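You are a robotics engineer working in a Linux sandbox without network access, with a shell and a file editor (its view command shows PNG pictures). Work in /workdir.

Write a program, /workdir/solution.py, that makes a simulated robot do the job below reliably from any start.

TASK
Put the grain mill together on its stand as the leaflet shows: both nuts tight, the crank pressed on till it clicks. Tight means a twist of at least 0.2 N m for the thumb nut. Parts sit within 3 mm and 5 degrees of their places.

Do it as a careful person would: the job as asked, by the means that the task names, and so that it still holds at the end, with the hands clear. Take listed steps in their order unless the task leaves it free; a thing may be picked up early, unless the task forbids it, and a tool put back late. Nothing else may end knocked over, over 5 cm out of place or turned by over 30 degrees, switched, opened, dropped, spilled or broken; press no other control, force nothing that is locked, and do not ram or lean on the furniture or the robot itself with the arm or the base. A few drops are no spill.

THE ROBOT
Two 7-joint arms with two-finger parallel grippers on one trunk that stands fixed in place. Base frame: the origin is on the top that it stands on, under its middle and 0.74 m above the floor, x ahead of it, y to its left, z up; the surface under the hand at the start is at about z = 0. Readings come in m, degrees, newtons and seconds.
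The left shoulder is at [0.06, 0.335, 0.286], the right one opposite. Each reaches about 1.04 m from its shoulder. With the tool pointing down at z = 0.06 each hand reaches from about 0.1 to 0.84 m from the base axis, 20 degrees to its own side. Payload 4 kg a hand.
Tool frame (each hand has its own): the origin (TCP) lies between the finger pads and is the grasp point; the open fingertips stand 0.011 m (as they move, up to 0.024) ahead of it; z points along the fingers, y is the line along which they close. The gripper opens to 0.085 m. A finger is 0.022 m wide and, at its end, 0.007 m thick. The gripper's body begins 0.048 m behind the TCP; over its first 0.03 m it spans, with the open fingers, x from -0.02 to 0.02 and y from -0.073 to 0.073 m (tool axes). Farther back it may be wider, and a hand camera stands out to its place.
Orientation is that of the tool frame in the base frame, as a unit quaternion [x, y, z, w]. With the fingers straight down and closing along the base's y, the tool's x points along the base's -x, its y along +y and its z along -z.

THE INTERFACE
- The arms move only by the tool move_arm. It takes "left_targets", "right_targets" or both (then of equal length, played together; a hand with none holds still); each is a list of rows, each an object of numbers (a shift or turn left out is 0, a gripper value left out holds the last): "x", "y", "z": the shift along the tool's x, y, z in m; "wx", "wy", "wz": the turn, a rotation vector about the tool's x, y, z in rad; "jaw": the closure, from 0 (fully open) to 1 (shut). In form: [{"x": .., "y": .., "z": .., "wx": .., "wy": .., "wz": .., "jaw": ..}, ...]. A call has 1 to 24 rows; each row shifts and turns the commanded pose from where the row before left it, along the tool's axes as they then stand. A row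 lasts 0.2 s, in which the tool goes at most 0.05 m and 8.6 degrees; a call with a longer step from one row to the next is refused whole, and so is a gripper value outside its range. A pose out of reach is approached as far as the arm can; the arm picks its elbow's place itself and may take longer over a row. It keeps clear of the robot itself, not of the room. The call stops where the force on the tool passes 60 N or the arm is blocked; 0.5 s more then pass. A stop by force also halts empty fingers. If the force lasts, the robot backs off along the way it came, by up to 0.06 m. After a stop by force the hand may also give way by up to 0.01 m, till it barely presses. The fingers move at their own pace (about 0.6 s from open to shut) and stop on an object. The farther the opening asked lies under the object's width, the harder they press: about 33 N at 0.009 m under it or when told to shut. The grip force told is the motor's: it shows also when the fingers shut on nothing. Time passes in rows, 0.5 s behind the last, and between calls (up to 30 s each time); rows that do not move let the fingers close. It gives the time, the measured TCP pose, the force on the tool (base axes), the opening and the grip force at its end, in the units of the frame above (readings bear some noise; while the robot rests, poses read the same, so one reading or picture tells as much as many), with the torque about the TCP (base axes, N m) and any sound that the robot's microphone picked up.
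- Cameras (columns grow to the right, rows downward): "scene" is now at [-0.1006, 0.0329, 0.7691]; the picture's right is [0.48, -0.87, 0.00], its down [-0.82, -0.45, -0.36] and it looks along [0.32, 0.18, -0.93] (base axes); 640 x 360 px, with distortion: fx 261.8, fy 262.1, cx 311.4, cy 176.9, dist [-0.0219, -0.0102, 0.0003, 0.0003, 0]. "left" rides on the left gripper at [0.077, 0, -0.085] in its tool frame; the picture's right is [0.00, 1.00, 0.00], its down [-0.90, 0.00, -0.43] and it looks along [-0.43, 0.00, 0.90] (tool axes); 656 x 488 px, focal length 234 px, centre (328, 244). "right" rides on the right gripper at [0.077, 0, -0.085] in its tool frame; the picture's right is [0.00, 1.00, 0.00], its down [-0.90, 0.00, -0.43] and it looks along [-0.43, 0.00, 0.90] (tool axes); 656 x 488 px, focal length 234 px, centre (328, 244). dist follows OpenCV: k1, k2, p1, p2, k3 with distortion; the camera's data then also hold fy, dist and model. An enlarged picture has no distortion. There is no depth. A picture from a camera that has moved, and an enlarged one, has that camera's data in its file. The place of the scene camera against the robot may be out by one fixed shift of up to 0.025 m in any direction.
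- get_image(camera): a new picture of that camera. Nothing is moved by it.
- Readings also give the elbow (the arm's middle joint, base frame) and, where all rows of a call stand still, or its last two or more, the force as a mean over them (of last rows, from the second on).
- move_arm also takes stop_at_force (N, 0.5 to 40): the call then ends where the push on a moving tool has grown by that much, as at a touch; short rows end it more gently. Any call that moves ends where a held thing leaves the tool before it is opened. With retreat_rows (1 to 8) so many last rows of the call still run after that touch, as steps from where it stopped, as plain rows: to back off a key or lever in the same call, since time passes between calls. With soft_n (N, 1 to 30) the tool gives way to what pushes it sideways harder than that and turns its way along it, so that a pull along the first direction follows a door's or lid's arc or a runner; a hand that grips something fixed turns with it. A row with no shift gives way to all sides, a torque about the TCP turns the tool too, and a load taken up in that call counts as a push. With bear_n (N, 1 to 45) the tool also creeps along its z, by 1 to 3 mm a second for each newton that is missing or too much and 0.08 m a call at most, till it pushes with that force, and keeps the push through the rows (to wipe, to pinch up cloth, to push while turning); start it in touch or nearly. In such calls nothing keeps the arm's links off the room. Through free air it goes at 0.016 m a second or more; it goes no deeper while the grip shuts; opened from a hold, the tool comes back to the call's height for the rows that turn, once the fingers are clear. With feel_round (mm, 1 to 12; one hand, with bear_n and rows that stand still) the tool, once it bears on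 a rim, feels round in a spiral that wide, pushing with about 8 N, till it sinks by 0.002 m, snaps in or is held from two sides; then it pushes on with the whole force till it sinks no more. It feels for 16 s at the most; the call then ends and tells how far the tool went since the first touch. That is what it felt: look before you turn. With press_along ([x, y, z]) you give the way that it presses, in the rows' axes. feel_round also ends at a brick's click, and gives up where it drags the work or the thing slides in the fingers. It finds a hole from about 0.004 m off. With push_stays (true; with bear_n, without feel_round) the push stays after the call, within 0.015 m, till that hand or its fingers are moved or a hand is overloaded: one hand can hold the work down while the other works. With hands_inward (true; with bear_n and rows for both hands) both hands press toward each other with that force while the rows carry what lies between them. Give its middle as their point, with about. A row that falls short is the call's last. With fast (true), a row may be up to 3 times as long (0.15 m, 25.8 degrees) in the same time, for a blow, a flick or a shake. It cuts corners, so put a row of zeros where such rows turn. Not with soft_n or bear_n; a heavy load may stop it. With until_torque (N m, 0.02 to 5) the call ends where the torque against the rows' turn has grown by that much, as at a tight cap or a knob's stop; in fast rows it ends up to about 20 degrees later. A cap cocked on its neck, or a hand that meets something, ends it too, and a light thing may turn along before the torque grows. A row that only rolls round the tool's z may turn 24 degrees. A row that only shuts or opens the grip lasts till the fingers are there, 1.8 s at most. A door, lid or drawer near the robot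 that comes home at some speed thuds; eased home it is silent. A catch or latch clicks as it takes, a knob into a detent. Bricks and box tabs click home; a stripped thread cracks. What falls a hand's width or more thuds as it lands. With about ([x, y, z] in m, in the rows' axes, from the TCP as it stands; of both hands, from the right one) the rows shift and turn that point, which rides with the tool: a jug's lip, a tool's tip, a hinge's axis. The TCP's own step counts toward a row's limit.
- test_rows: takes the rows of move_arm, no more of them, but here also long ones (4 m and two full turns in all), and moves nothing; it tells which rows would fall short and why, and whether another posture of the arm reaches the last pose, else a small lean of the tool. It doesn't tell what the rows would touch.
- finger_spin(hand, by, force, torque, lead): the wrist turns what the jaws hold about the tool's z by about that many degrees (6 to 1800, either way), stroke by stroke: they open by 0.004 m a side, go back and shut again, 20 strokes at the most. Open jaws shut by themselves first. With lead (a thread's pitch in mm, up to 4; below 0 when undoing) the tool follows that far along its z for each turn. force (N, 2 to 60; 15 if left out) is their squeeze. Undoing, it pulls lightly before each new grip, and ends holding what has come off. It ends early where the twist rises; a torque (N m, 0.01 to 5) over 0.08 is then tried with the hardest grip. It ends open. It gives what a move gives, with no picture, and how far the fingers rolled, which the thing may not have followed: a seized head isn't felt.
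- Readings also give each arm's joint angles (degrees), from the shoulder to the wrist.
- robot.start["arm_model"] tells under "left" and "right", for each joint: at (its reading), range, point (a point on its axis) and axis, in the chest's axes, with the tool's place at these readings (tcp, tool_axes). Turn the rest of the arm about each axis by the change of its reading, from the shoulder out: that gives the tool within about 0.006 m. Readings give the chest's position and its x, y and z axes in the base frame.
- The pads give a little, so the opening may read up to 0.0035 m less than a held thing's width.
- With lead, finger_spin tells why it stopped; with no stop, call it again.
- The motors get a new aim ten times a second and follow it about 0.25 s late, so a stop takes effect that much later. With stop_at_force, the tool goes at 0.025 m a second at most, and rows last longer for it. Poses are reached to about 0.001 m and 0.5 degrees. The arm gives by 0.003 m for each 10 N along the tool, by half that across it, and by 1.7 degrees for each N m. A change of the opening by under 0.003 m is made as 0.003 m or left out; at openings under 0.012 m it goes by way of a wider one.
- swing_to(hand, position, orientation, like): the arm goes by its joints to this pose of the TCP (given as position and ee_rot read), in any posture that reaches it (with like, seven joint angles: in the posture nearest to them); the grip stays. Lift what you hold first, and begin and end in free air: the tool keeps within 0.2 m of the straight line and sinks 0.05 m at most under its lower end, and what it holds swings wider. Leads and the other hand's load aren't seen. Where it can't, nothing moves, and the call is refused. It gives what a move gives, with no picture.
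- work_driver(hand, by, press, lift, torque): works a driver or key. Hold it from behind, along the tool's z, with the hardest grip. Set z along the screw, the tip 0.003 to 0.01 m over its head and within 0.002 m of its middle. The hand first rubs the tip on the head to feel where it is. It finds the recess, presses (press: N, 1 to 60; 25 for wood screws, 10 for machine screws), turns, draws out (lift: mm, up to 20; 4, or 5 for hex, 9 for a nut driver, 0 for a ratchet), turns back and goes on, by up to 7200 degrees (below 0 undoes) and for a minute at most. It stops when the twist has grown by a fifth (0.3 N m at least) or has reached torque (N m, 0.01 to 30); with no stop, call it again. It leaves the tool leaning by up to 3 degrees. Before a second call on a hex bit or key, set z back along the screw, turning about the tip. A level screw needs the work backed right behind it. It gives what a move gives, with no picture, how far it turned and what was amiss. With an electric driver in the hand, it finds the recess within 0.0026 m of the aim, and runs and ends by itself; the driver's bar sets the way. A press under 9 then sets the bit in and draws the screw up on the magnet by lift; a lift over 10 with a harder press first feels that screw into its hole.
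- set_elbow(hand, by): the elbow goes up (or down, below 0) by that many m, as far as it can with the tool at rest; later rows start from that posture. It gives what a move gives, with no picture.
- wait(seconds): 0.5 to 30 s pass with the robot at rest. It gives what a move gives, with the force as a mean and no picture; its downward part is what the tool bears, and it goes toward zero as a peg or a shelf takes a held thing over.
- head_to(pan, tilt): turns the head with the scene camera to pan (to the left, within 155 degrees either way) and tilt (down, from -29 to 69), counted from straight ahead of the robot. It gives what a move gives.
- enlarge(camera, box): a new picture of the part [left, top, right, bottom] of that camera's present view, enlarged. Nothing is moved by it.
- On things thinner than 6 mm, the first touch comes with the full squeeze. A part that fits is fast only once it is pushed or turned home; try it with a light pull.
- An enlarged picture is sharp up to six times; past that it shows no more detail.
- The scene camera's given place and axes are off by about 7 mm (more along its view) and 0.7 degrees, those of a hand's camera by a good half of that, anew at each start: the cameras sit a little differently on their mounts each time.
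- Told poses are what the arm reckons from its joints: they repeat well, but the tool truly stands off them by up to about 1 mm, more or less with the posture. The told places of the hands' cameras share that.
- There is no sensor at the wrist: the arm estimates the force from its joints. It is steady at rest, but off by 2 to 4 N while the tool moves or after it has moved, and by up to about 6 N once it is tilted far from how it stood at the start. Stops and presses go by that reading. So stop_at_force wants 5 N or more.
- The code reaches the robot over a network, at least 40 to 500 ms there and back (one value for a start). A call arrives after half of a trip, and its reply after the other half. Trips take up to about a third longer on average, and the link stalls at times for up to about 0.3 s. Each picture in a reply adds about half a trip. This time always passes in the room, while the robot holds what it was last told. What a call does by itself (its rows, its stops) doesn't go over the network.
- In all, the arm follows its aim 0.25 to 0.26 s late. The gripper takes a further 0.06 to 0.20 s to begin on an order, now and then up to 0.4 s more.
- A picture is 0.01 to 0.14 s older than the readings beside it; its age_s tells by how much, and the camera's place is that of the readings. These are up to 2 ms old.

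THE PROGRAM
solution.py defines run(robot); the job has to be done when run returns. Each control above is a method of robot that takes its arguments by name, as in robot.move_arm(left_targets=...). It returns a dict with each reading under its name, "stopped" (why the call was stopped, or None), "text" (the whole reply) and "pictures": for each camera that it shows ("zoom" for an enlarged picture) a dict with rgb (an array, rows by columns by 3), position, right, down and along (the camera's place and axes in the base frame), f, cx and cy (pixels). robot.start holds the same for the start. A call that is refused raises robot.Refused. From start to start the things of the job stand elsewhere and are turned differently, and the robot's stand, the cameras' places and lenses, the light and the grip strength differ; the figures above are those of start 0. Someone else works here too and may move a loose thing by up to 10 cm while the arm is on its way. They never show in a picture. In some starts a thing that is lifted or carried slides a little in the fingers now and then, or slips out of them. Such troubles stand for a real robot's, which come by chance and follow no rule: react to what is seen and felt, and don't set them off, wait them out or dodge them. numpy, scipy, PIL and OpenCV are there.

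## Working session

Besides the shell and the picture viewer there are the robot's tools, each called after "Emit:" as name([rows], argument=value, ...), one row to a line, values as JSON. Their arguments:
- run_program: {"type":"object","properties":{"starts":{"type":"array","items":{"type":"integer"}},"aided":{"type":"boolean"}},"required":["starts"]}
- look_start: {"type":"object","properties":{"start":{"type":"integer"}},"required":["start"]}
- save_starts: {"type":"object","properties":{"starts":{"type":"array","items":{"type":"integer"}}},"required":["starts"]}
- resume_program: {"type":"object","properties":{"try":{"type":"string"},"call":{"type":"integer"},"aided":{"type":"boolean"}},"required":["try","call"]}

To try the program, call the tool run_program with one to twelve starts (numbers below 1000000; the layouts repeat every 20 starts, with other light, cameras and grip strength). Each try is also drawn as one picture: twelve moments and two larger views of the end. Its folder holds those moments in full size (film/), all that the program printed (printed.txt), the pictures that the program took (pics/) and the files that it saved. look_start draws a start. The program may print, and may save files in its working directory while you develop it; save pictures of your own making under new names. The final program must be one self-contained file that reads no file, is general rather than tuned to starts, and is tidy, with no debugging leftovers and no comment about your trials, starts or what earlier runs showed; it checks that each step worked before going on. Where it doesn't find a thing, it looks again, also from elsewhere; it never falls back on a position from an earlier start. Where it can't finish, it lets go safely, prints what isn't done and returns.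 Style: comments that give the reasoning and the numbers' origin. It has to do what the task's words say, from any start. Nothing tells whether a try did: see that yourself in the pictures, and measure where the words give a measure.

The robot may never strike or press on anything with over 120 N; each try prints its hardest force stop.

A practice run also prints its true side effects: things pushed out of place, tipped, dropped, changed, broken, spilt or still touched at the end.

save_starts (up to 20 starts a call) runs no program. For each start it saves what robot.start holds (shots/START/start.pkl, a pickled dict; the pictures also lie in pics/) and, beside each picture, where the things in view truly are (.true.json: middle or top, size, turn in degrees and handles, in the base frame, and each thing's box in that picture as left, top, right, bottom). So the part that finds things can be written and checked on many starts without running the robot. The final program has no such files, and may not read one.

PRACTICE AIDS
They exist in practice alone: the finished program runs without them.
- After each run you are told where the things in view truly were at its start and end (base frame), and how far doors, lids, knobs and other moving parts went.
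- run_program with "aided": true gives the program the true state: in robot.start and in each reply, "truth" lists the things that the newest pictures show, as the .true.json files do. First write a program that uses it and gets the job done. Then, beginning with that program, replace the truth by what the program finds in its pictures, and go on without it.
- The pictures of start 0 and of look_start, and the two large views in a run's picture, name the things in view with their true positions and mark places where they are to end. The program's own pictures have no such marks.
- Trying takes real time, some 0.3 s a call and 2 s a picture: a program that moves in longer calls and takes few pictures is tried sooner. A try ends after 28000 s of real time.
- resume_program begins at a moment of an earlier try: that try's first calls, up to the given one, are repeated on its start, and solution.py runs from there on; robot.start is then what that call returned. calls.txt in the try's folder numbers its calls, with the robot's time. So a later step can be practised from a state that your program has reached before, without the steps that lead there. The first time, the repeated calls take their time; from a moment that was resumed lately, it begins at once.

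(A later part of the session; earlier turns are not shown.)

```bash
cd /workdir; sed -n 300,560p src/70_job.py; cat dev/hook.py
```

```text
        return (apply(T, top) - apply(upright, top))[0] * (1, 1, 0) * (agreement > 0.4)

    def sight_posts(self, arm, stand):
        """How far the tops of the posts that the part goes on lie from where they should."""
        part = arm.grasp.part
        posts = [p for p in POSTS if p.T[1, 3] * part.seat[1, 3] >= 0]
        view = arm.look(apply(stand, [p.T[:3, 3] + POST_TOP * MM * UP for p in posts]), 14 * MM)
        T, agreement = fit([view], Shape(*posts), stand, (MM, MM, 0, 0, 0, 0), 3 * MM, self.mill()[1:] + [(part.shape, arm.T @ arm.grasp.T)], stand)
        return (T[:3, 3] - stand[:3, 3]) * (agreement > 0.4)

    def lookout(self, arm, seat):
        """The nearest pose over its seat at which the held part doesn't hide the top that it goes on first."""
        grasp, part = arm.grasp, arm.grasp.part
        gate, height = next(iter(part.gates.items()))
        if gate == "fixed":
            return shift(z=height + 10 * MM - seat[2, 3]) @ seat
        top = seat[:3, 3] * (1, 1, 0) + height * UP + circle(10, 0, 0, 0).hull()
        top = np.vstack([top, top - 10 * MM * UP])
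        facing = turn("z", attitude(seat @ inv(grasp.T))[0])
        hovers = [shift(*apply(facing, (back * MM, side * MM, (SPINDLE_TOP + 10) * MM - seat[2, 3]))) @ seat
                  for back, side in sorted(itertools.product((0, 18, 24, 30, 38), (0, -28, 28)), key=np.linalg.norm)]

        def shown(T):
            tool = T @ inv(grasp.T)
            return in_sight(top, (tool @ arm.camera)[:3, 3], [(part.shape, T), (fingers(arm.opening), tool)]).mean()

        return max(hovers, key=shown)

    def line_up(self, arm, seat):
        """Hold the part over its seat and look. Gives the part's poses at its gates, and its seat as seen from there."""
        grasp, part = arm.grasp, arm.grasp.part
        tool = self.lookout(arm, seat) @ inv(grasp.T)
        if arm.aim[2, 3] < tool[2, 3]:
            self.go(arm, shift(z=tool[2, 3] - arm.aim[2, 3]) @ arm.aim, tool, pace=10 * MM)
        elif self.go(arm, shift(z=arm.aim[2, 3] - tool[2, 3]) @ tool, tool, pace=5 * MM, stop_at_force=TOUCH):
            raise Mishap(f"the {part} met something on its way down")
        self.gauge(arm)
        seen = self.sight_stand(arm)
        seat, gates = seen @ inv(self.bench.stand) @ seat, []
        for gate, height in part.gates.items():
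            off = {"spindle": self.sight_spindle, "posts": self.sight_posts}[gate](arm, seen) if gate != "fixed" else np.zeros(3)
            gates.append(shift(*off + (height - part.seat[2, 3]) * UP) @ seat)
        return gates, seat

    def lower(self, arm, gates, seat):
        """Thread the part through its gates and lower it till it touches."""
        grip = inv(arm.grasp.T)
        self.go(arm, shift(z=(arm.aim @ arm.grasp.T)[2, 3] - gates[0][2, 3]) @ gates[0] @ grip, shift(z=4 * MM) @ gates[0] @ grip,
                exactly=True, pace=10 * MM)
        legs = []
        for gate, after in zip(gates, gates[1:] + [seat]):
            depth = gate[2, 3] - after[2, 3]
            legs.append((shift(z=-min(5 * MM, depth / 2)) @ gate, 2 * MM))
            if depth > 15 * MM:
                legs += [(shift(z=depth / 2) @ after, 5 * MM), (shift(z=4 * MM) @ after, 5 * MM)]
        rows = []
        for T, pace in legs + [(shift(z=-3 * MM) @ seat, 2 * MM)]:
            rows += arm.rows([T @ grip], pace)
            arm.aim = T @ grip
        arm.send(rows, stop_at_force=TOUCH)
        arm.aim = arm.T
        self.check_grip(arm)

    def thread(self, part, plan):
        """Carry a part over, and lower and press it onto its seat. Gives its pose there."""
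        arm = plan.arm
        station = self.carry(arm, plan.places)
        for attempt in range(3):
            gates, seat = self.line_up(arm, station.T @ inv(plan.grip))
            self.lower(arm, gates, seat)

            def high():
                return (arm.T @ arm.grasp.T)[2, 3] - seat[2, 3] - part.proud

            # Bushes sit tight in their bores; a part that stands on a rim is felt into it.
            for force in (12, 20, 30, 42):
                self.press(arm, force, **dict(feel_round=2 + attempt) if force == 20 and high() > SEATED else {})
                at_first_gate = high() + part.proud > gates[0][2, 3] - seat[2, 3] - 1.5 * MM
                # The loose spindle would only follow a hand that feels round on its top.
                if high() < HOME or force > 12 and high() < SEATED or at_first_gate and (force > 12 or "spindle" in part.gates):
                    break
            if high() < SEATED:
                self.gauge(arm)     # the part may have slid up between the pads instead of going down
                if high() < LOOKS_SEATED:
                    return shift(z=part.proud) @ seat
        raise Mishap(f"the {part} stays {high() / MM:.0f} mm over its seat")

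    def inspect(self, arm, part, T):
        """Whether a part that was let go on the stand shows at a pose."""
        view = arm.look_at(part.shape, T, 8 * MM)
        seen, agreement = fit([view], part.shape, T, (0.5 * MM, 0.5 * MM, 3 * MM, 1, 1, 1 if part.rests[0].period else 0), 4 * MM, self.mill(part))
        return agreement > 0.2 and seen[2, 3] - T[2, 3] < LOOKS_SEATED

    def put_on(self, part, plan):
        T = self.thread(part, plan)
        self.let_go(plan.arm)
        if not self.inspect(plan.arm, part, T):
            part.last = T[:3, 3]
            raise Mishap(f"the {part} doesn't show on its seat")
        return T

    def slide_in(self, part, plan):
        """Set the bin down before its slot, and carry it half in."""
        arm, grasp = plan.arm, plan.arm.grasp
        before = shift(x=-90 * MM - HALF_IN)      # its back end then lies 5 mm short of the slot
        self.carry(arm, [Station(s.cost, self.bench.stand @ before @ inv(self.bench.stand) @ s.T, s.above, s.posture) for s in plan.places])
        seat = self.bench.stand @ part.seat
        half_in = seat @ shift(x=HALF_IN)
        self.gauge(arm)
        self.go(arm, half_in @ before @ shift(z=10 * MM) @ inv(grasp.T), pace=10 * MM)
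        self.go(arm, half_in @ before @ shift(z=-3 * MM) @ inv(grasp.T), pace=2 * MM, stop_at_force=TOUCH)
        # Let it settle level on the plate, whatever it did in the fingers.
        self.press(arm, 6)
        arm.jaw(arm.opening + 2 * RELEASE_GAP)
        arm.jaw(0)
        self.check_grip(arm)
        grasp.T = inv(arm.T) @ shift(*((arm.T @ grasp.T)[:3, 3] - seat[:3, 3])) @ seat
        self.note_grasp(arm, seat[2, 3])
        grip = inv(grasp.T)
        self.go(arm, half_in @ before @ shift(z=2.5 * MM) @ grip, exactly=True)
        if self.go(arm, half_in @ shift(z=2.5 * MM) @ grip, pace=4 * MM, stop_at_force=TOUCH):
            self.go(arm, half_in @ before @ shift(z=2.5 * MM) @ grip)
            raise Mishap("the bin caught in its slot")
        self.go(arm, half_in @ shift(z=-0.5 * MM) @ grip, pace=2 * MM, stop_at_force=TOUCH)
        self.let_go(arm)
        return half_in

    # ---- making parts fast

    def approach(self, part, poses, *openings):
        """Bring an empty hand over the handiest of the tool poses at a part. Gives the arm and that pose."""
        found = self.bench.stations(poses, hand_points(*openings), self.bench.terrain(poses[0][:3, 3], part), CEILING + 0.025)
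        ranked = sorted(((s.cost + np.abs(s.posture - arm.posture).max() / 70, arm, s) for arm in found for s in found[arm]), key=lambda r: r[0])
        if not ranked:
            raise Mishap(f"no hand has room at the {part}")
        arm = ranked[0][1]
        station = self.go_over(arm, [s for _, a, s in ranked if a is arm])
        arm.jaw(openings[-1])
        return arm, station.T

    def push_home(self, part):
        """Push the bin to the end of its slot, with the side of the shut fingers on its knob."""
        seat = self.bench.stand @ part.seat
        home = seat @ shift(BIN.hull[:, 0].min() - PAD * MM, 0, 20 * MM + tip_ahead(0))
        start = home @ shift(x=(inv(seat) @ part.T)[0, 3] - 10 * MM)
        arm, T = self.approach(part, [start @ turn("z", yaw) @ DOWN for yaw in (0, 180)], 0)
        way, home = seat[:3, 0], home @ inv(start) @ T
        arm.move(shift(z=0.06) @ T)
        if arm.move(T, pace=5 * MM, stop_at_force=TOUCH):
            raise Mishap("the hand met something on its way to the bin's knob")
        arm.move(shift(*-8 * MM * way) @ home, pace=4 * MM, stop_at_force=TOUCH) or arm.move(shift(*3 * MM * way) @ home, pace=1.5 * MM, stop_at_force=TOUCH)
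        for force in (10, 20, 30):
            self.press(arm, force, way)
            short = (home - arm.T)[:3, 3] @ way
            if short < SEATED:
                break
        part.T = seat @ shift(x=-short)
        arm.move(shift(*-8 * MM * way) @ arm.aim, shift(*0.05 * UP - 8 * MM * way) @ arm.aim)
        if abs(short) > SEATED:
            raise Mishap(f"the bin stands {short / MM:.0f} mm short of its place")

    def tighten(self, part):
        """Spin a thumb nut down its post till it is tight."""
        seat = self.bench.stand @ part.seat
        # The tips keep 8 mm over the bridge: enough pad on the nut, and the links pass over the spindle.
        hold = Hold(25.6, 8)
        arm, T = self.approach(part, [T @ hold.T for T in part.rest.alike(seat)], hold.width + 2 * GAP)
        arm.move(shift(z=25 * MM) @ T)
        seen, agreement = fit([arm.look_at(NUT, part.T, 5 * MM)], NUT, part.T, (MM, MM, 0, 0, 0, 0), 2 * MM, self.mill(part))
        place = T[:3, 3] + (seen - seat)[:3, 3] * (1, 1, 0) * (agreement > 0.3)
        torque = 0
        for _ in range(6):      # a call gives about 2.5 of the nut's 6 turns
            if arm.move(pose(arm.aim[:3, :3], place), pace=4 * MM, stop_at_force=TOUCH):
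                raise Mishap(f"the hand met something on its way to the {part}")
            stopped = arm.read(self.robot.finger_spin(hand=arm.name, by=1800, force=15, torque=0.35, lead=1.0))["stopped"]
            arm.aim, arm.rested = arm.T, False
            if stopped:
                told = re.search(r"([\d.]+) N m", stopped)
                torque = float(told[1]) if told else 0.35 * ("torque asked for" in stopped)
                break
        arm.move(shift(z=45 * MM) @ arm.aim)
        if not self.inspect(arm, part, seat):
            raise Mishap(f"the {part} isn't down on the bridge")
        part.T = seat
        if torque < 1.2 * TIGHT:
            raise Mishap(f"the {part} isn't tight")

    def click_on(self, part):
        """Press the crank's hub down with the shut fingers till it clicks."""
        seat = self.bench.stand @ part.seat
        home = seat @ shift(z=CRANK.solids[0].profile[-1, 1] + tip_ahead(0))
        arm, T = self.approach(part, [home @ turn("z", yaw) @ DOWN for yaw in range(0, 360, 30)], 0)
        arm.move(shift(z=15 * MM) @ T)
        arm.move(shift(z=-3 * MM) @ T, pace=2 * MM, stop_at_force=TOUCH)
        for force in (15, 30, 38, 45):
            self.press(arm, force)
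            clicked = any(re.search("snap|click", a.heard) for a in self.arms)
            high = arm.T[2, 3] - T[2, 3]
            if clicked and high < SEATED:
                break
        arm.move(shift(z=45 * MM) @ T)
        arm.jaw(FULL_OPENING)
        if not (clicked and high < SEATED and self.inspect(arm, part, seat)):
            raise Mishap("the crank hasn't clicked home")
        part.T = seat

    # ---- the steps

    def bring(self, part):
        """Move a part onto the stand, or one step nearer to that."""
        for arm in self.arms:
            arm.heard = ""
            if arm.grasp:
                self.put_back(arm)
        if part.T is None:
            self.search(part)
        seat = self.bench.stand @ part.seat @ shift(x=0 if part.gates else HALF_IN)
        plan, rest = self.bench.route(part, part.rests[0].alike(seat))
        self.take(part, plan)
        if rest:
            self.set_down(plan.arm, plan.places, plan.grip, rest)
        else:
            part.T = self.put_on(part, plan) if part.gates else self.slide_in(part, plan)
            part.mounted = True

    def mount(self, part):
        make_fast = {BIN: self.push_home, NUT: self.tighten, CRANK: self.click_on}.get(part.shape)
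        for _ in range(12):
            try:
                if not part.mounted:
                    self.bring(part)
                if part.mounted:
                    return make_fast and make_fast(part)
            except Mishap as mishap:
                print(f"Trying anew: {mishap}.")
        raise Mishap(f"the {part} isn't on")

    def assemble(self):
        for part in self.bench.parts:
            self.mount(part)
            if part.name == "right thumb nut":
                # The second nut draws the bridge level, which may ease the first.
                self.mount(self.bench.part("left thumb nut"))


def run(robot):
    job = Job(robot)
    try:
        job.survey()
        job.assemble()
    except Mishap as mishap:
        print(f"Not done: {mishap}.")
    for arm in job.arms:
        job.park(arm)


# ======== development logging (not part of the solution) ========
import pickle, time, zlib, resource
np.set_printoptions(precision=1, suppress=True, linewidth=200)
_LOG = open('dev.txt', 'w'); _N = [0]; _CLOCK = [0.0]; _CALLS = [0]; _IN = []; _W = [0]; _Q = [0]; _TRUTH = [[]]; _LAST = [None, None]; _SURVEY = []
def _say(*a):
    print(f'[{_CALLS[0]:3d} {_CLOCK[0]:4.0f}]', *a, file=_LOG, flush=True)
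def _d(A, B):
    return f'{(B[:3,3]-A[:3,3])/MM} {np.degrees(log_rot(B[:3,:3]@A[:3,:3].T))}'
_vinit = View.__init__
def _vi(s, picture, *a, **k):
    _vinit(s, picture, *a, **k); s.meta = {k: v for k, v in picture.items() if k != 'rgb'}; s.call = len(_SURVEY)
View.__init__ = _vi
def _nm(s): return next((k for k, v in globals().items() if v is s and k.isupper()), None)
def _dump(tag, view, shape, T0, T, others, **kw):
    _N[0] += 1
    pickle.dump(dict(tag=tag, pic=view.meta, call=view.call, camT=view.T, bench=view.bench, shape=_nm(shape), T0=T0, T=T, others=[(_nm(s), P) for s, P in others if _nm(s)],
                     tool=view.covers[0][1] if view.covers else None, opening=_W[0], truth=_TRUTH[0], **kw), open(f'v{_N[0]:03d}.pkl', 'wb'))
    return f'v{_N[0]:03d}'
def _wrap(cls, name, before=None, after=None):
    f = getattr(cls, name, None)
    if f is None: return
    def g(self, *a, **k):
        _IN.append(name)
        try:
            if before: before(self, *a, **k)
            r = f(self, *a, **k)
            if after: after(self, r, *a, **k)
            return r
        except Mishap as e:
            if not getattr(e, 'said', 0): e.said = 1; _say('MISHAP in', '/'.join(_IN[1:]), e)
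            raise
        finally: _IN.pop()
    setattr(cls, name, g)
_NAMES = {'flour bin': BIN, 'bush': BUSH, 'spindle': SPINDLE, 'spacer': SPACER, 'cone burr': CONE, 'burr housing': HOUSING, 'ring burr': RING_BURR, 'hopper': HOPPER,
          'bridge': BRIDGE, 'setting ring': SETTING_RING, 'thumb nut': NUT, 'crank': CRANK}
def _true(shape, T):
    m = apply(T, shape.middle)
    c = [t for t in _TRUTH[0] if _NAMES.get(t['name']) is shape]
    if not c: return ''
    t = min(c, key=lambda t: np.linalg.norm(m - t['centre']))
    return f" err {(m - t['centre']) / MM} lean {lean(T):.1f}/{t['tilt']}"
_fit = fit
def fit(views, shape, T, freedom, reach, others=(), frame=None):
    r = _fit(views, shape, T, freedom, reach, others, frame)
    if _IN and 'identify' not in _IN and 'survey' not in _IN and _IN[-1] != 'judge':
        if _IN[-1] == 'sight_spindle':
            if _LAST[0] is None or r[1] > _LAST[0][0][1]: _LAST[0] = (r, views[0], T, others, frame)
        else: _say('   fit', _IN[-1][:11], _d(T, r[0]), f'{r[1]:.2f}', _dump(_IN[-1], views[0], shape, T, r[0], others, score=r[1], freedom=freedom, reach=reach, frame=frame), _true(shape, r[0]))
    return r
def _sighted(job, r, *a):
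    (T, score), view, T0, others, frame = _LAST[0]; _LAST[0] = None
    _say('   spindle top', r / MM, f'{score:.2f}', _dump('sight_spindle', view, SPINDLE, frame, T, others, score=score), _true(SPINDLE, T))
_wrap(Job, 'sight_spindle', None, _sighted)
def _judged(self, r, view, T, reach, others=(), spin=0):
    if 'identify' not in _IN and 'survey' not in _IN:
        _say('   judge', _d(T, r[0]), f'{r[1]:.2f}', _dump('judge', view, self.shape, T, r[0], others, score=r[1], reach=reach), _true(self.shape, r[0]))
_wrap(Rest, 'judge', None, _judged)
def _read(self, r, reply):
    _CLOCK[0] = reply.get('clock', _CLOCK[0]); _W[0] = self.opening
    if reply.get('stopped') or reply.get('heard') or 'strokes' in reply:
        _say('   stop:', str(reply.get('stopped'))[:70].replace('stopped in ', '').replace('the force on the tool changed', 'TOUCH'), '| F', self.force, 'z %.1f' % (self.T[2, 3] / MM),
             {k[-20:]: v for k, v in reply.items() if not k.startswith(('left', 'right', 'chest', 'head', 'pictures', 'text', 'clock', 'stopped', 'arm_model', 'truth'))})
_wrap(Arm, 'read', None, _read)
for _n in ('spot', 'note_grasp', 'in_hand', 'sight_stand', 'sight_posts', 'set_down', 'put_on', 'slide_in', 'tighten', 'click_on', 'push_home', 'inspect', 'line_up', 'thread', 'check_grip'):
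    _wrap(Job, _n)
_wrap(Job, 'gauge', None, lambda s, r, arm: _say('   gauge', None if r is None else 'slid %.2f agreement %.2f' % (r[0] / MM, r[1]), _true(arm.grasp.part.shape, arm.T @ arm.grasp.T)))
def _mounting(job, p):
    _say('==', p, 'MB', resource.getrusage(resource.RUSAGE_SELF).ru_maxrss // 1024); b = job.bench
    st = dict(job.robot.start); st['pictures'] = {n: dict(st['pictures'][n], rgb=np.zeros((488, 656, 3), np.uint8)) for n in ('left', 'right')}
    state = dict(start=st, arms=[(a.camera, a.offset, a.white, a.aim) for a in job.arms], stand=b.stand, relief=b.relief.astype(np.float16), calls=_CALLS[0],
                 parts=[(q.T, q.rests.index(q.rest), q.mounted) for q in b.parts + [b.holder]])
    open(f'state{_CALLS[0]}.bin', 'wb').write(zlib.compress(pickle.dumps(state)))
_wrap(Job, 'mount', _mounting)
_RESUME = None
_mount, _survey = Job.mount, Job.survey
def _mount2(job, p):
    if not (_RESUME and p.mounted): return _mount(job, p)
def _survey2(job):
    if not _RESUME: return _survey(job)
    s, b = _RESUME, job.bench
    for a, (cam, off, w, aim) in zip(job.arms, s['arms']):
        a.camera, a.offset, a.white, a.aim = cam, off, w, aim; a.read(job.robot._r.start)
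    b.stand, b.relief = s['stand'], s['relief'].astype(np.float32); _CALLS[0] = s['calls']
    for q, (T, r, m) in zip(b.parts + [b.holder], s['parts']): q.T, q.rest, q.mounted = T, q.rests[r], m
Job.mount, Job.survey = _mount2, _survey2
_enl = Arm.enlarged
def _enl2(arm, box):
    v = _enl(arm, box); _SURVEY.append(dict(call=v.call, arm=arm.name, tool=arm.T, camT=v.T, opening=arm.opening, white=arm.white, stack=list(_IN), truth=_TRUTH[0]))
    pickle.dump(_SURVEY, open('views.pkl', 'wb')); return v
Arm.enlarged = _enl2
_wrap(Job, 'search', lambda s, p, *a, **k: _say(' search', p, p.last is not None and p.last / MM))
_wrap(Job, 'put_back', lambda s, arm: _say(' put back'))
_wrap(Job, 'take', None, lambda s, r, p, plan: _say(' taken, opening %.1f' % (plan.arm.opening / MM)))
_wrap(Job, 'carry', None, lambda s, r, arm, *a: _say(' carried, z %.0f' % ((arm.T @ arm.grasp.T)[2, 3] / MM), 'tool', arm.T[:3, 3] / MM))
_wrap(Job, 'lower', None, lambda s, r, arm, gates, seat: _say(' lowered to', ((arm.T @ arm.grasp.T)[:3, 3] - seat[:3, 3]) / MM) or _LAST.__setitem__(1, seat))
_wrap(Job, 'press', None, lambda s, r, arm, *a, **k: _say(' pressed', a[:1], k, ((arm.T @ arm.grasp.T)[:3, 3] - _LAST[1][:3, 3]) / MM if arm.grasp and 'thread' in _IN else arm.T[:3, 3] / MM, 'F', arm.force))
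_wrap(Job, 'identify', None, lambda s, r, p, *a, **k: _say(' identify', p, r and (apply(p.T, p.shape.middle) / MM, p.rests.index(p.rest)), r and _true(p.shape, p.T)))
_wrap(Job, 'survey', None, lambda s, r: _say('stand', s.bench.stand[:3, 3] / MM, '%.2f' % heading(s.bench.stand[:, 0]), [(a.camera[:3, 3] / MM, a.offset / MM) for a in s.arms]))
_wrap(Job, 'approach', None, lambda s, r, *a: _say(' approach', r[0].name, r[1][:3, 3] / MM))
_wrap(Bench, 'route', None, lambda s, r, p, *a: _say(' route', r[0].arm.name, 'tilt %.0f' % attitude(r[0].hold.T)[1], 'pick %.1f place %.1f' % (r[0].picks[0].cost, r[0].places[0].cost), 'via spot' if r[1] else ''))
_wrap(Arm, 'swing', None, lambda s, r, T, *a: r or _say('   no swing', s.name, T[:3, 3] / MM))
_wrap(Arm, 'reaches', None, lambda s, r, *T: r or _say('   no reach', s.name, T[-1][:3, 3] / MM, _Q[1][:300]))
_Q.append('')
class _Counter:
    def __init__(s, r): s._r = r
    def __getattr__(s, n):
        f = getattr(s._r, n)
        if n == 'start' and _RESUME: return _RESUME['start']
        if n in ('start', 'Refused'): return f
        def g(**k):
            try: r = f(**k)
            except s._r.Refused as e:
                _say('   REFUSED', n, str(e)[:200]); raise
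            if r.get('truth'): _TRUTH[0] = r['truth'] if isinstance(r['truth'], list) else r['truth']['things']
            _CALLS[0] += 1; _Q[0] = [r.get(h + '_joint angles') for h in ('left', 'right')]; _Q[1] = r['text']
            return r
        return g
_run = run
def run(robot):
    _run(_Counter(robot))
```

```bash
cd /workdir; ls; ls tries | tail -5; grep -h "MISHAP" tries/01[5-8]*/*/dev.txt tries/01[5-8]*/dev.txt 2>/dev/null | sed 's/^\[[^]]*\]//' | sort | uniq -c | sort -rn | head -30; cat dev/lg.sh; cat dev/ed.py
```

```text
dev
pics
runs
shots
solution.py
src
start0
#!/bin/bash
# lg.sh RUN from to
sed -n "/$2/,/$3/p" /workdir/runs/$1/dev.txt | cut -c1-160 | grep -v "fit in_hand\|identify\|carried\|sight_stand" | sed 's/ lean / /; s/-0\. /0 /g; s/ 0\. / 0 /g; s/  */ /g'
def ed(f,*pairs):
    p='/workdir/src/'+f if '/' not in f else '/workdir/'+f; s=open(p).read()
    for a,b in zip(pairs[::2],pairs[1::2]):
        if isinstance(a,tuple):
            i=s.index(a[0]); j=s.index(a[1],i) if a[1] else len(s); s=s[:i]+b+s[j:]
        else:
            assert s.count(a)==1,(s.count(a),a); s=s.replace(a,b)
    open(p,'w').write(s)ls: cannot access 'tries': No such file or directory
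```

```bash
cd /workdir; ls runs | tail -32 | tr '\n' ' '; echo; grep -H "MISHAP" runs/01[2-8]*/dev.txt | sed 's/runs\///; s/dev.txt:\[[^]]*\]//' | cut -c1-130 | head -70; grep -h "strokes" runs/018*/dev.txt | head -8 | cut -c1-260
```

```text
009_start14 009_start15 009_start16 009_start17 009_start18 009_start19 010_start0 011_start0 012_start0 013_start0 014_start0 014_start1 014_start2 015_start0 016_start0 016_start2 016_start3 016_start4 016_start5 016_start6 017_start0 017_start1 017_start3 017_start5 018_start10 018_start2 018_start4 018_start5 018_start6 018_start7 018_start8 018_start9 
012_start0/ MISHAP in take the jaws closed to 40 mm on the cone burr
012_start0/ MISHAP in take the cone burr wasn't where it had been seen
012_start0/ MISHAP in take the jaws closed to 40 mm on the cone burr
012_start0/ MISHAP in take the cone burr has moved
012_start0/ MISHAP in take the jaws closed to 40 mm on the cone burr
012_start0/ MISHAP in take the cone burr wasn't where it had been seen
013_start0/ MISHAP in take the cone burr wasn't where it had been seen
013_start0/ MISHAP in take the cone burr wasn't where it had been seen
013_start0/ MISHAP in take the cone burr slipped out
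013_start0/ MISHAP in take the cone burr slipped out
013_start0/ MISHAP in take the cone burr slipped out
014_start0/ MISHAP in put_on the right arm doesn't get there
014_start1/ MISHAP in take the burr housing wasn't where it had been seen
014_start1/ MISHAP in take the burr housing slipped out
014_start1/ MISHAP in take the burr housing wasn't where it had been seen
014_start1/ MISHAP in take the burr housing wasn't where it had been seen
014_start1/ MISHAP in take the burr housing wasn't where it had been seen
014_start1/ MISHAP in take the burr housing wasn't where it had been seen
014_start2/ MISHAP in put_on the right arm doesn't get there
015_start0/ MISHAP in put_on the right arm doesn't get there
016_start2/ MISHAP in take the right thumb nut wasn't where it had been seen
016_start2/ MISHAP in take the right thumb nut wasn't where it had been seen
016_start2/ MISHAP in take the right thumb nut wasn't where it had been seen
016_start2/ MISHAP in take the right thumb nut wasn't where it had been seen
016_start2/ MISHAP in take the right thumb nut wasn't where it had been seen
016_start2/ MISHAP in take the right thumb nut wasn't where it had been seen
016_start3/ MISHAP in take the setting ring wasn't where it had been seen
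016_start3/ MISHAP in take the setting ring wasn't where it had been seen
016_start3/ MISHAP in take the setting ring wasn't where it had been seen
016_start3/ MISHAP in take the setting ring wasn't where it had been seen
016_start3/ MISHAP in take the setting ring wasn't where it had been seen
016_start3/ MISHAP in take the setting ring wasn't where it had been seen
016_start4/ MISHAP in slide_in the bin caught in its slot
016_start5/ MISHAP in take the spacer slipped out
016_start5/ MISHAP in take the bridge slipped out
016_start5/ MISHAP in screw_on the left thumb nut slipped out
016_start5/ MISHAP in route no hand has room to take the left thumb nut
016_start5/ MISHAP in route no hand has room to take the left thumb nut
016_start5/ MISHAP in route no hand has room to take the left thumb nut
016_start5/ MISHAP in route no hand has room to take the left thumb nut
016_start5/ MISHAP in route no hand has room to take the left thumb nut
016_start6/ MISHAP in take the hand met something on its way to the ring burr
016_start6/ MISHAP in take the hand met something on its way to the ring burr
016_start6/ MISHAP in take the hand met something on its way to the ring burr
016_start6/ MISHAP in take the hand met something on its way to the ring burr
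016_start6/ MISHAP in take the hand met something on its way to the ring burr
016_start6/ MISHAP in take the hand met something on its way to the ring burr
017_start0/ MISHAP in take/spot the hopper wasn't where it had been seen
017_start0/ MISHAP in take/spot the hopper wasn't where it had been seen
017_start0/ MISHAP in take/spot the hopper wasn't where it had been seen
017_start0/ MISHAP in take/spot the hopper wasn't where it had been seen
017_start0/ MISHAP in take/spot the hopper wasn't where it had been seen
017_start0/ MISHAP in take/spot the hopper wasn't where it had been seen
017_start0/ MISHAP in press_on/thread the crank stays 14 mm over its seat
017_start1/ MISHAP in take the jaws closed to 0 mm on the burr housing
017_start1/ MISHAP in press_on/thread the crank stays 14 mm over its seat
017_start1/ MISHAP in press_on/thread the crank stays 14 mm over its seat
017_start1/ MISHAP in press_on/thread the crank stays 14 mm over its seat
017_start1/ MISHAP in press_on/thread the crank stays 14 mm over its seat
017_start1/ MISHAP in press_on/thread the crank stays 14 mm over its seat
017_start3/ MISHAP in take the jaws closed to 0 mm on the burr housing
017_start5/ MISHAP in press_on/thread the crank stays 14 mm over its seat
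017_start5/ MISHAP in take/spot the crank wasn't where it had been seen
018_start4/ MISHAP in slide_in the bin caught in its slot
018_start4/ MISHAP in push_home/approach no hand has room at the flour bin
018_start4/ MISHAP in push_home/approach no hand has room at the flour bin
018_start4/ MISHAP in push_home/approach no hand has room at the flour bin
018_start4/ MISHAP in push_home/approach no hand has room at the flour bin
018_start4/ MISHAP in push_home/approach no hand has room at the flour bin
018_start4/ MISHAP in push_home/approach no hand has room at the flour bin
[441  949]    stop: None | F [-1.   0.5 -0.9] z 196.8 {'fingers rolled': 940.0, 'strokes': 6}
[443 1010]    stop: None | F [-0.2  0.2 -2. ] z 197.8 {'fingers rolled': 720.0, 'strokes': 5}
[445 1087]    stop: the twist at the wrist rose to the torque asked for | F [ 0.  -1.3 -1.3] z 198.5 {'fingers rolled': 553.0, 'strokes': 7}
[493 1218]    stop: None | F [ 1.3  0.7 -1.4] z 198.2 {'fingers rolled': 900.0, 'strokes': 6}
[495 1291]    stop: None | F [ 1.5 -0.2  0. ] z 197.5 {'fingers rolled': 900.0, 'strokes': 6}
[497 1339]    stop: it turns too hard, or the strokes slip, at about 0.32 N m | F [ 1.1  0.8 -0.5] z 199.3 {'fingers rolled': 186.0, 'strokes': 5}
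[509 1379]    stop: the twist at the wrist rose to the torque asked for | F [ 0.4 -1.2 -1.8] z 200.0 {'fingers rolled': 200.0, 'strokes': 4}
[442  957]    stop: None | F [-1.4  1.6 -0.4] z 198.1 {'fingers rolled': 900.0, 'strokes': 6}
```

```bash
cd /workdir; ls runs/018_start8 | grep -v "^v[0-9]\|^state" ; grep -H "MISHAP" runs/018*/dev.txt | sed 's/runs\///; s/dev.txt:\[[^]]*\]//' | cut -c1-130 | grep -v start4 | uniq -c; grep -h "strokes\|^.*== .*nut" runs/018_start{5,8,10}/dev.txt | sed 's/| F.*{/{/' | cut -c1-130; cat dev/t_survey.py | head -60
```

```text
calls.txt
dev.txt
film
film.png
pics
printed.txt
solution.py
views.pkl
      1 018_start6/ MISHAP in put_on the spacer doesn't show on its seat
     11 018_start6/ MISHAP in route no hand has room to take the spacer
      1 018_start6/ MISHAP in  the spacer isn't on
      1 018_start7/ MISHAP in put_on the spacer doesn't show on its seat
     11 018_start7/ MISHAP in search the spacer isn't in sight
      1 018_start7/ MISHAP in  the spacer isn't on
      1 018_start8/ MISHAP in put_on/thread/carry/check_grip the ring burr slipped out
      1 018_start9/ MISHAP in put_on the spacer doesn't show on its seat
      4 018_start9/ MISHAP in search the spacer isn't in sight
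      7 018_start9/ MISHAP in route no hand has room to take the spacer
      1 018_start9/ MISHAP in  the spacer isn't on
[393  727] == left thumb nut MB 312
[437  852]    stop: None {'fingers rolled': 910.0, 'strokes': 6}
[439  924]    stop: None {'fingers rolled': 900.0, 'strokes': 6}
[441  987]    stop: it turns too hard, or the strokes slip, at about 0.30 N m {'fingers rolled': 500.0, 'strokes': 6}
[444  990] == right thumb nut MB 312
[487 1109]    stop: None {'fingers rolled': 940.0, 'strokes': 6}
[489 1183]    stop: the twist at the wrist rose to the torque asked for {'fingers rolled': 360.0, 'strokes': 8}
[492 1185] == left thumb nut MB 312
[501 1206]    stop: the twist at the wrist rose to the torque asked for {'fingers rolled': 2.0, 'strokes': 2}
[429  887] == left thumb nut MB 319
[474 1014]    stop: None {'fingers rolled': 940.0, 'strokes': 6}
[476 1087]    stop: None {'fingers rolled': 900.0, 'strokes': 6}
[478 1141]    stop: the twist at the wrist rose to the torque asked for {'fingers rolled': 508.0, 'strokes': 5}
[481 1144] == right thumb nut MB 319
[525 1262]    stop: None {'fingers rolled': 890.0, 'strokes': 6}
[527 1330]    stop: the twist at the wrist rose to the torque asked for {'fingers rolled': 597.0, 'strokes': 6}
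[530 1332] == left thumb nut MB 319
[539 1354]    stop: the twist at the wrist rose to the torque asked for {'fingers rolled': 21.0, 'strokes': 2}
[396  815] == left thumb nut MB 319
[441  949]    stop: None {'fingers rolled': 940.0, 'strokes': 6}
[443 1010]    stop: None {'fingers rolled': 720.0, 'strokes': 5}
[445 1087]    stop: the twist at the wrist rose to the torque asked for {'fingers rolled': 553.0, 'strokes': 7}
[448 1090] == right thumb nut MB 319
[493 1218]    stop: None {'fingers rolled': 900.0, 'strokes': 6}
[495 1291]    stop: None {'fingers rolled': 900.0, 'strokes': 6}
[497 1339]    stop: it turns too hard, or the strokes slip, at about 0.32 N m {'fingers rolled': 186.0, 'strokes': 5}
[500 1341] == left thumb nut MB 319
[509 1379]    stop: the twist at the wrist rose to the torque asked for {'fingers rolled': 200.0, 'strokes': 4}
exec(open('/workdir/dev/recal.py').read().split("if __name__")[0])
import resource
def mb(): return resource.getrusage(resource.RUSAGE_SELF).ru_maxrss//1024
def world(run,verbose=True):
    arms,stand,view,L=recal(run); job=Job.__new__(Job); job.arms=list(arms.values()); b=job.bench=Bench(job.arms); b.stand=stand
    ov=[view(i) for i in list(range(1,7))+list(range(8,14))]
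    f=THE_STAND.find(ov,np.array([0.35,0]),count=3)
    for part in sorted(b.parts+[b.holder],key=lambda p:-p.shape.size.prod()):
        if part.name!='spindle': job.identify(part,ov,stand[:3,3],part.rests[1:3] if part.name=='crank' else part.rests[:1])
    m1=mb(); b.relief=map_relief(ov,b.things()+[(ROBOT,np.eye(4))])
    old=state(run)['parts']
    if verbose: print(run,'stand %.2f'%f[0][0],[None if p.T is None else round(apart(p.T,o[0])[0]/MM) for p,o in zip(b.parts,old)],m1,mb())
    return job
if __name__=='__main__':
  print(mb())
  for run in sys.argv[1:]:
    t=time.time(); job=world(run); b=job.bench; p=b.parts[3]; b.route(p,p.rests[0].alike(b.stand@p.seat)); print(mb(),time.time()-t)
```

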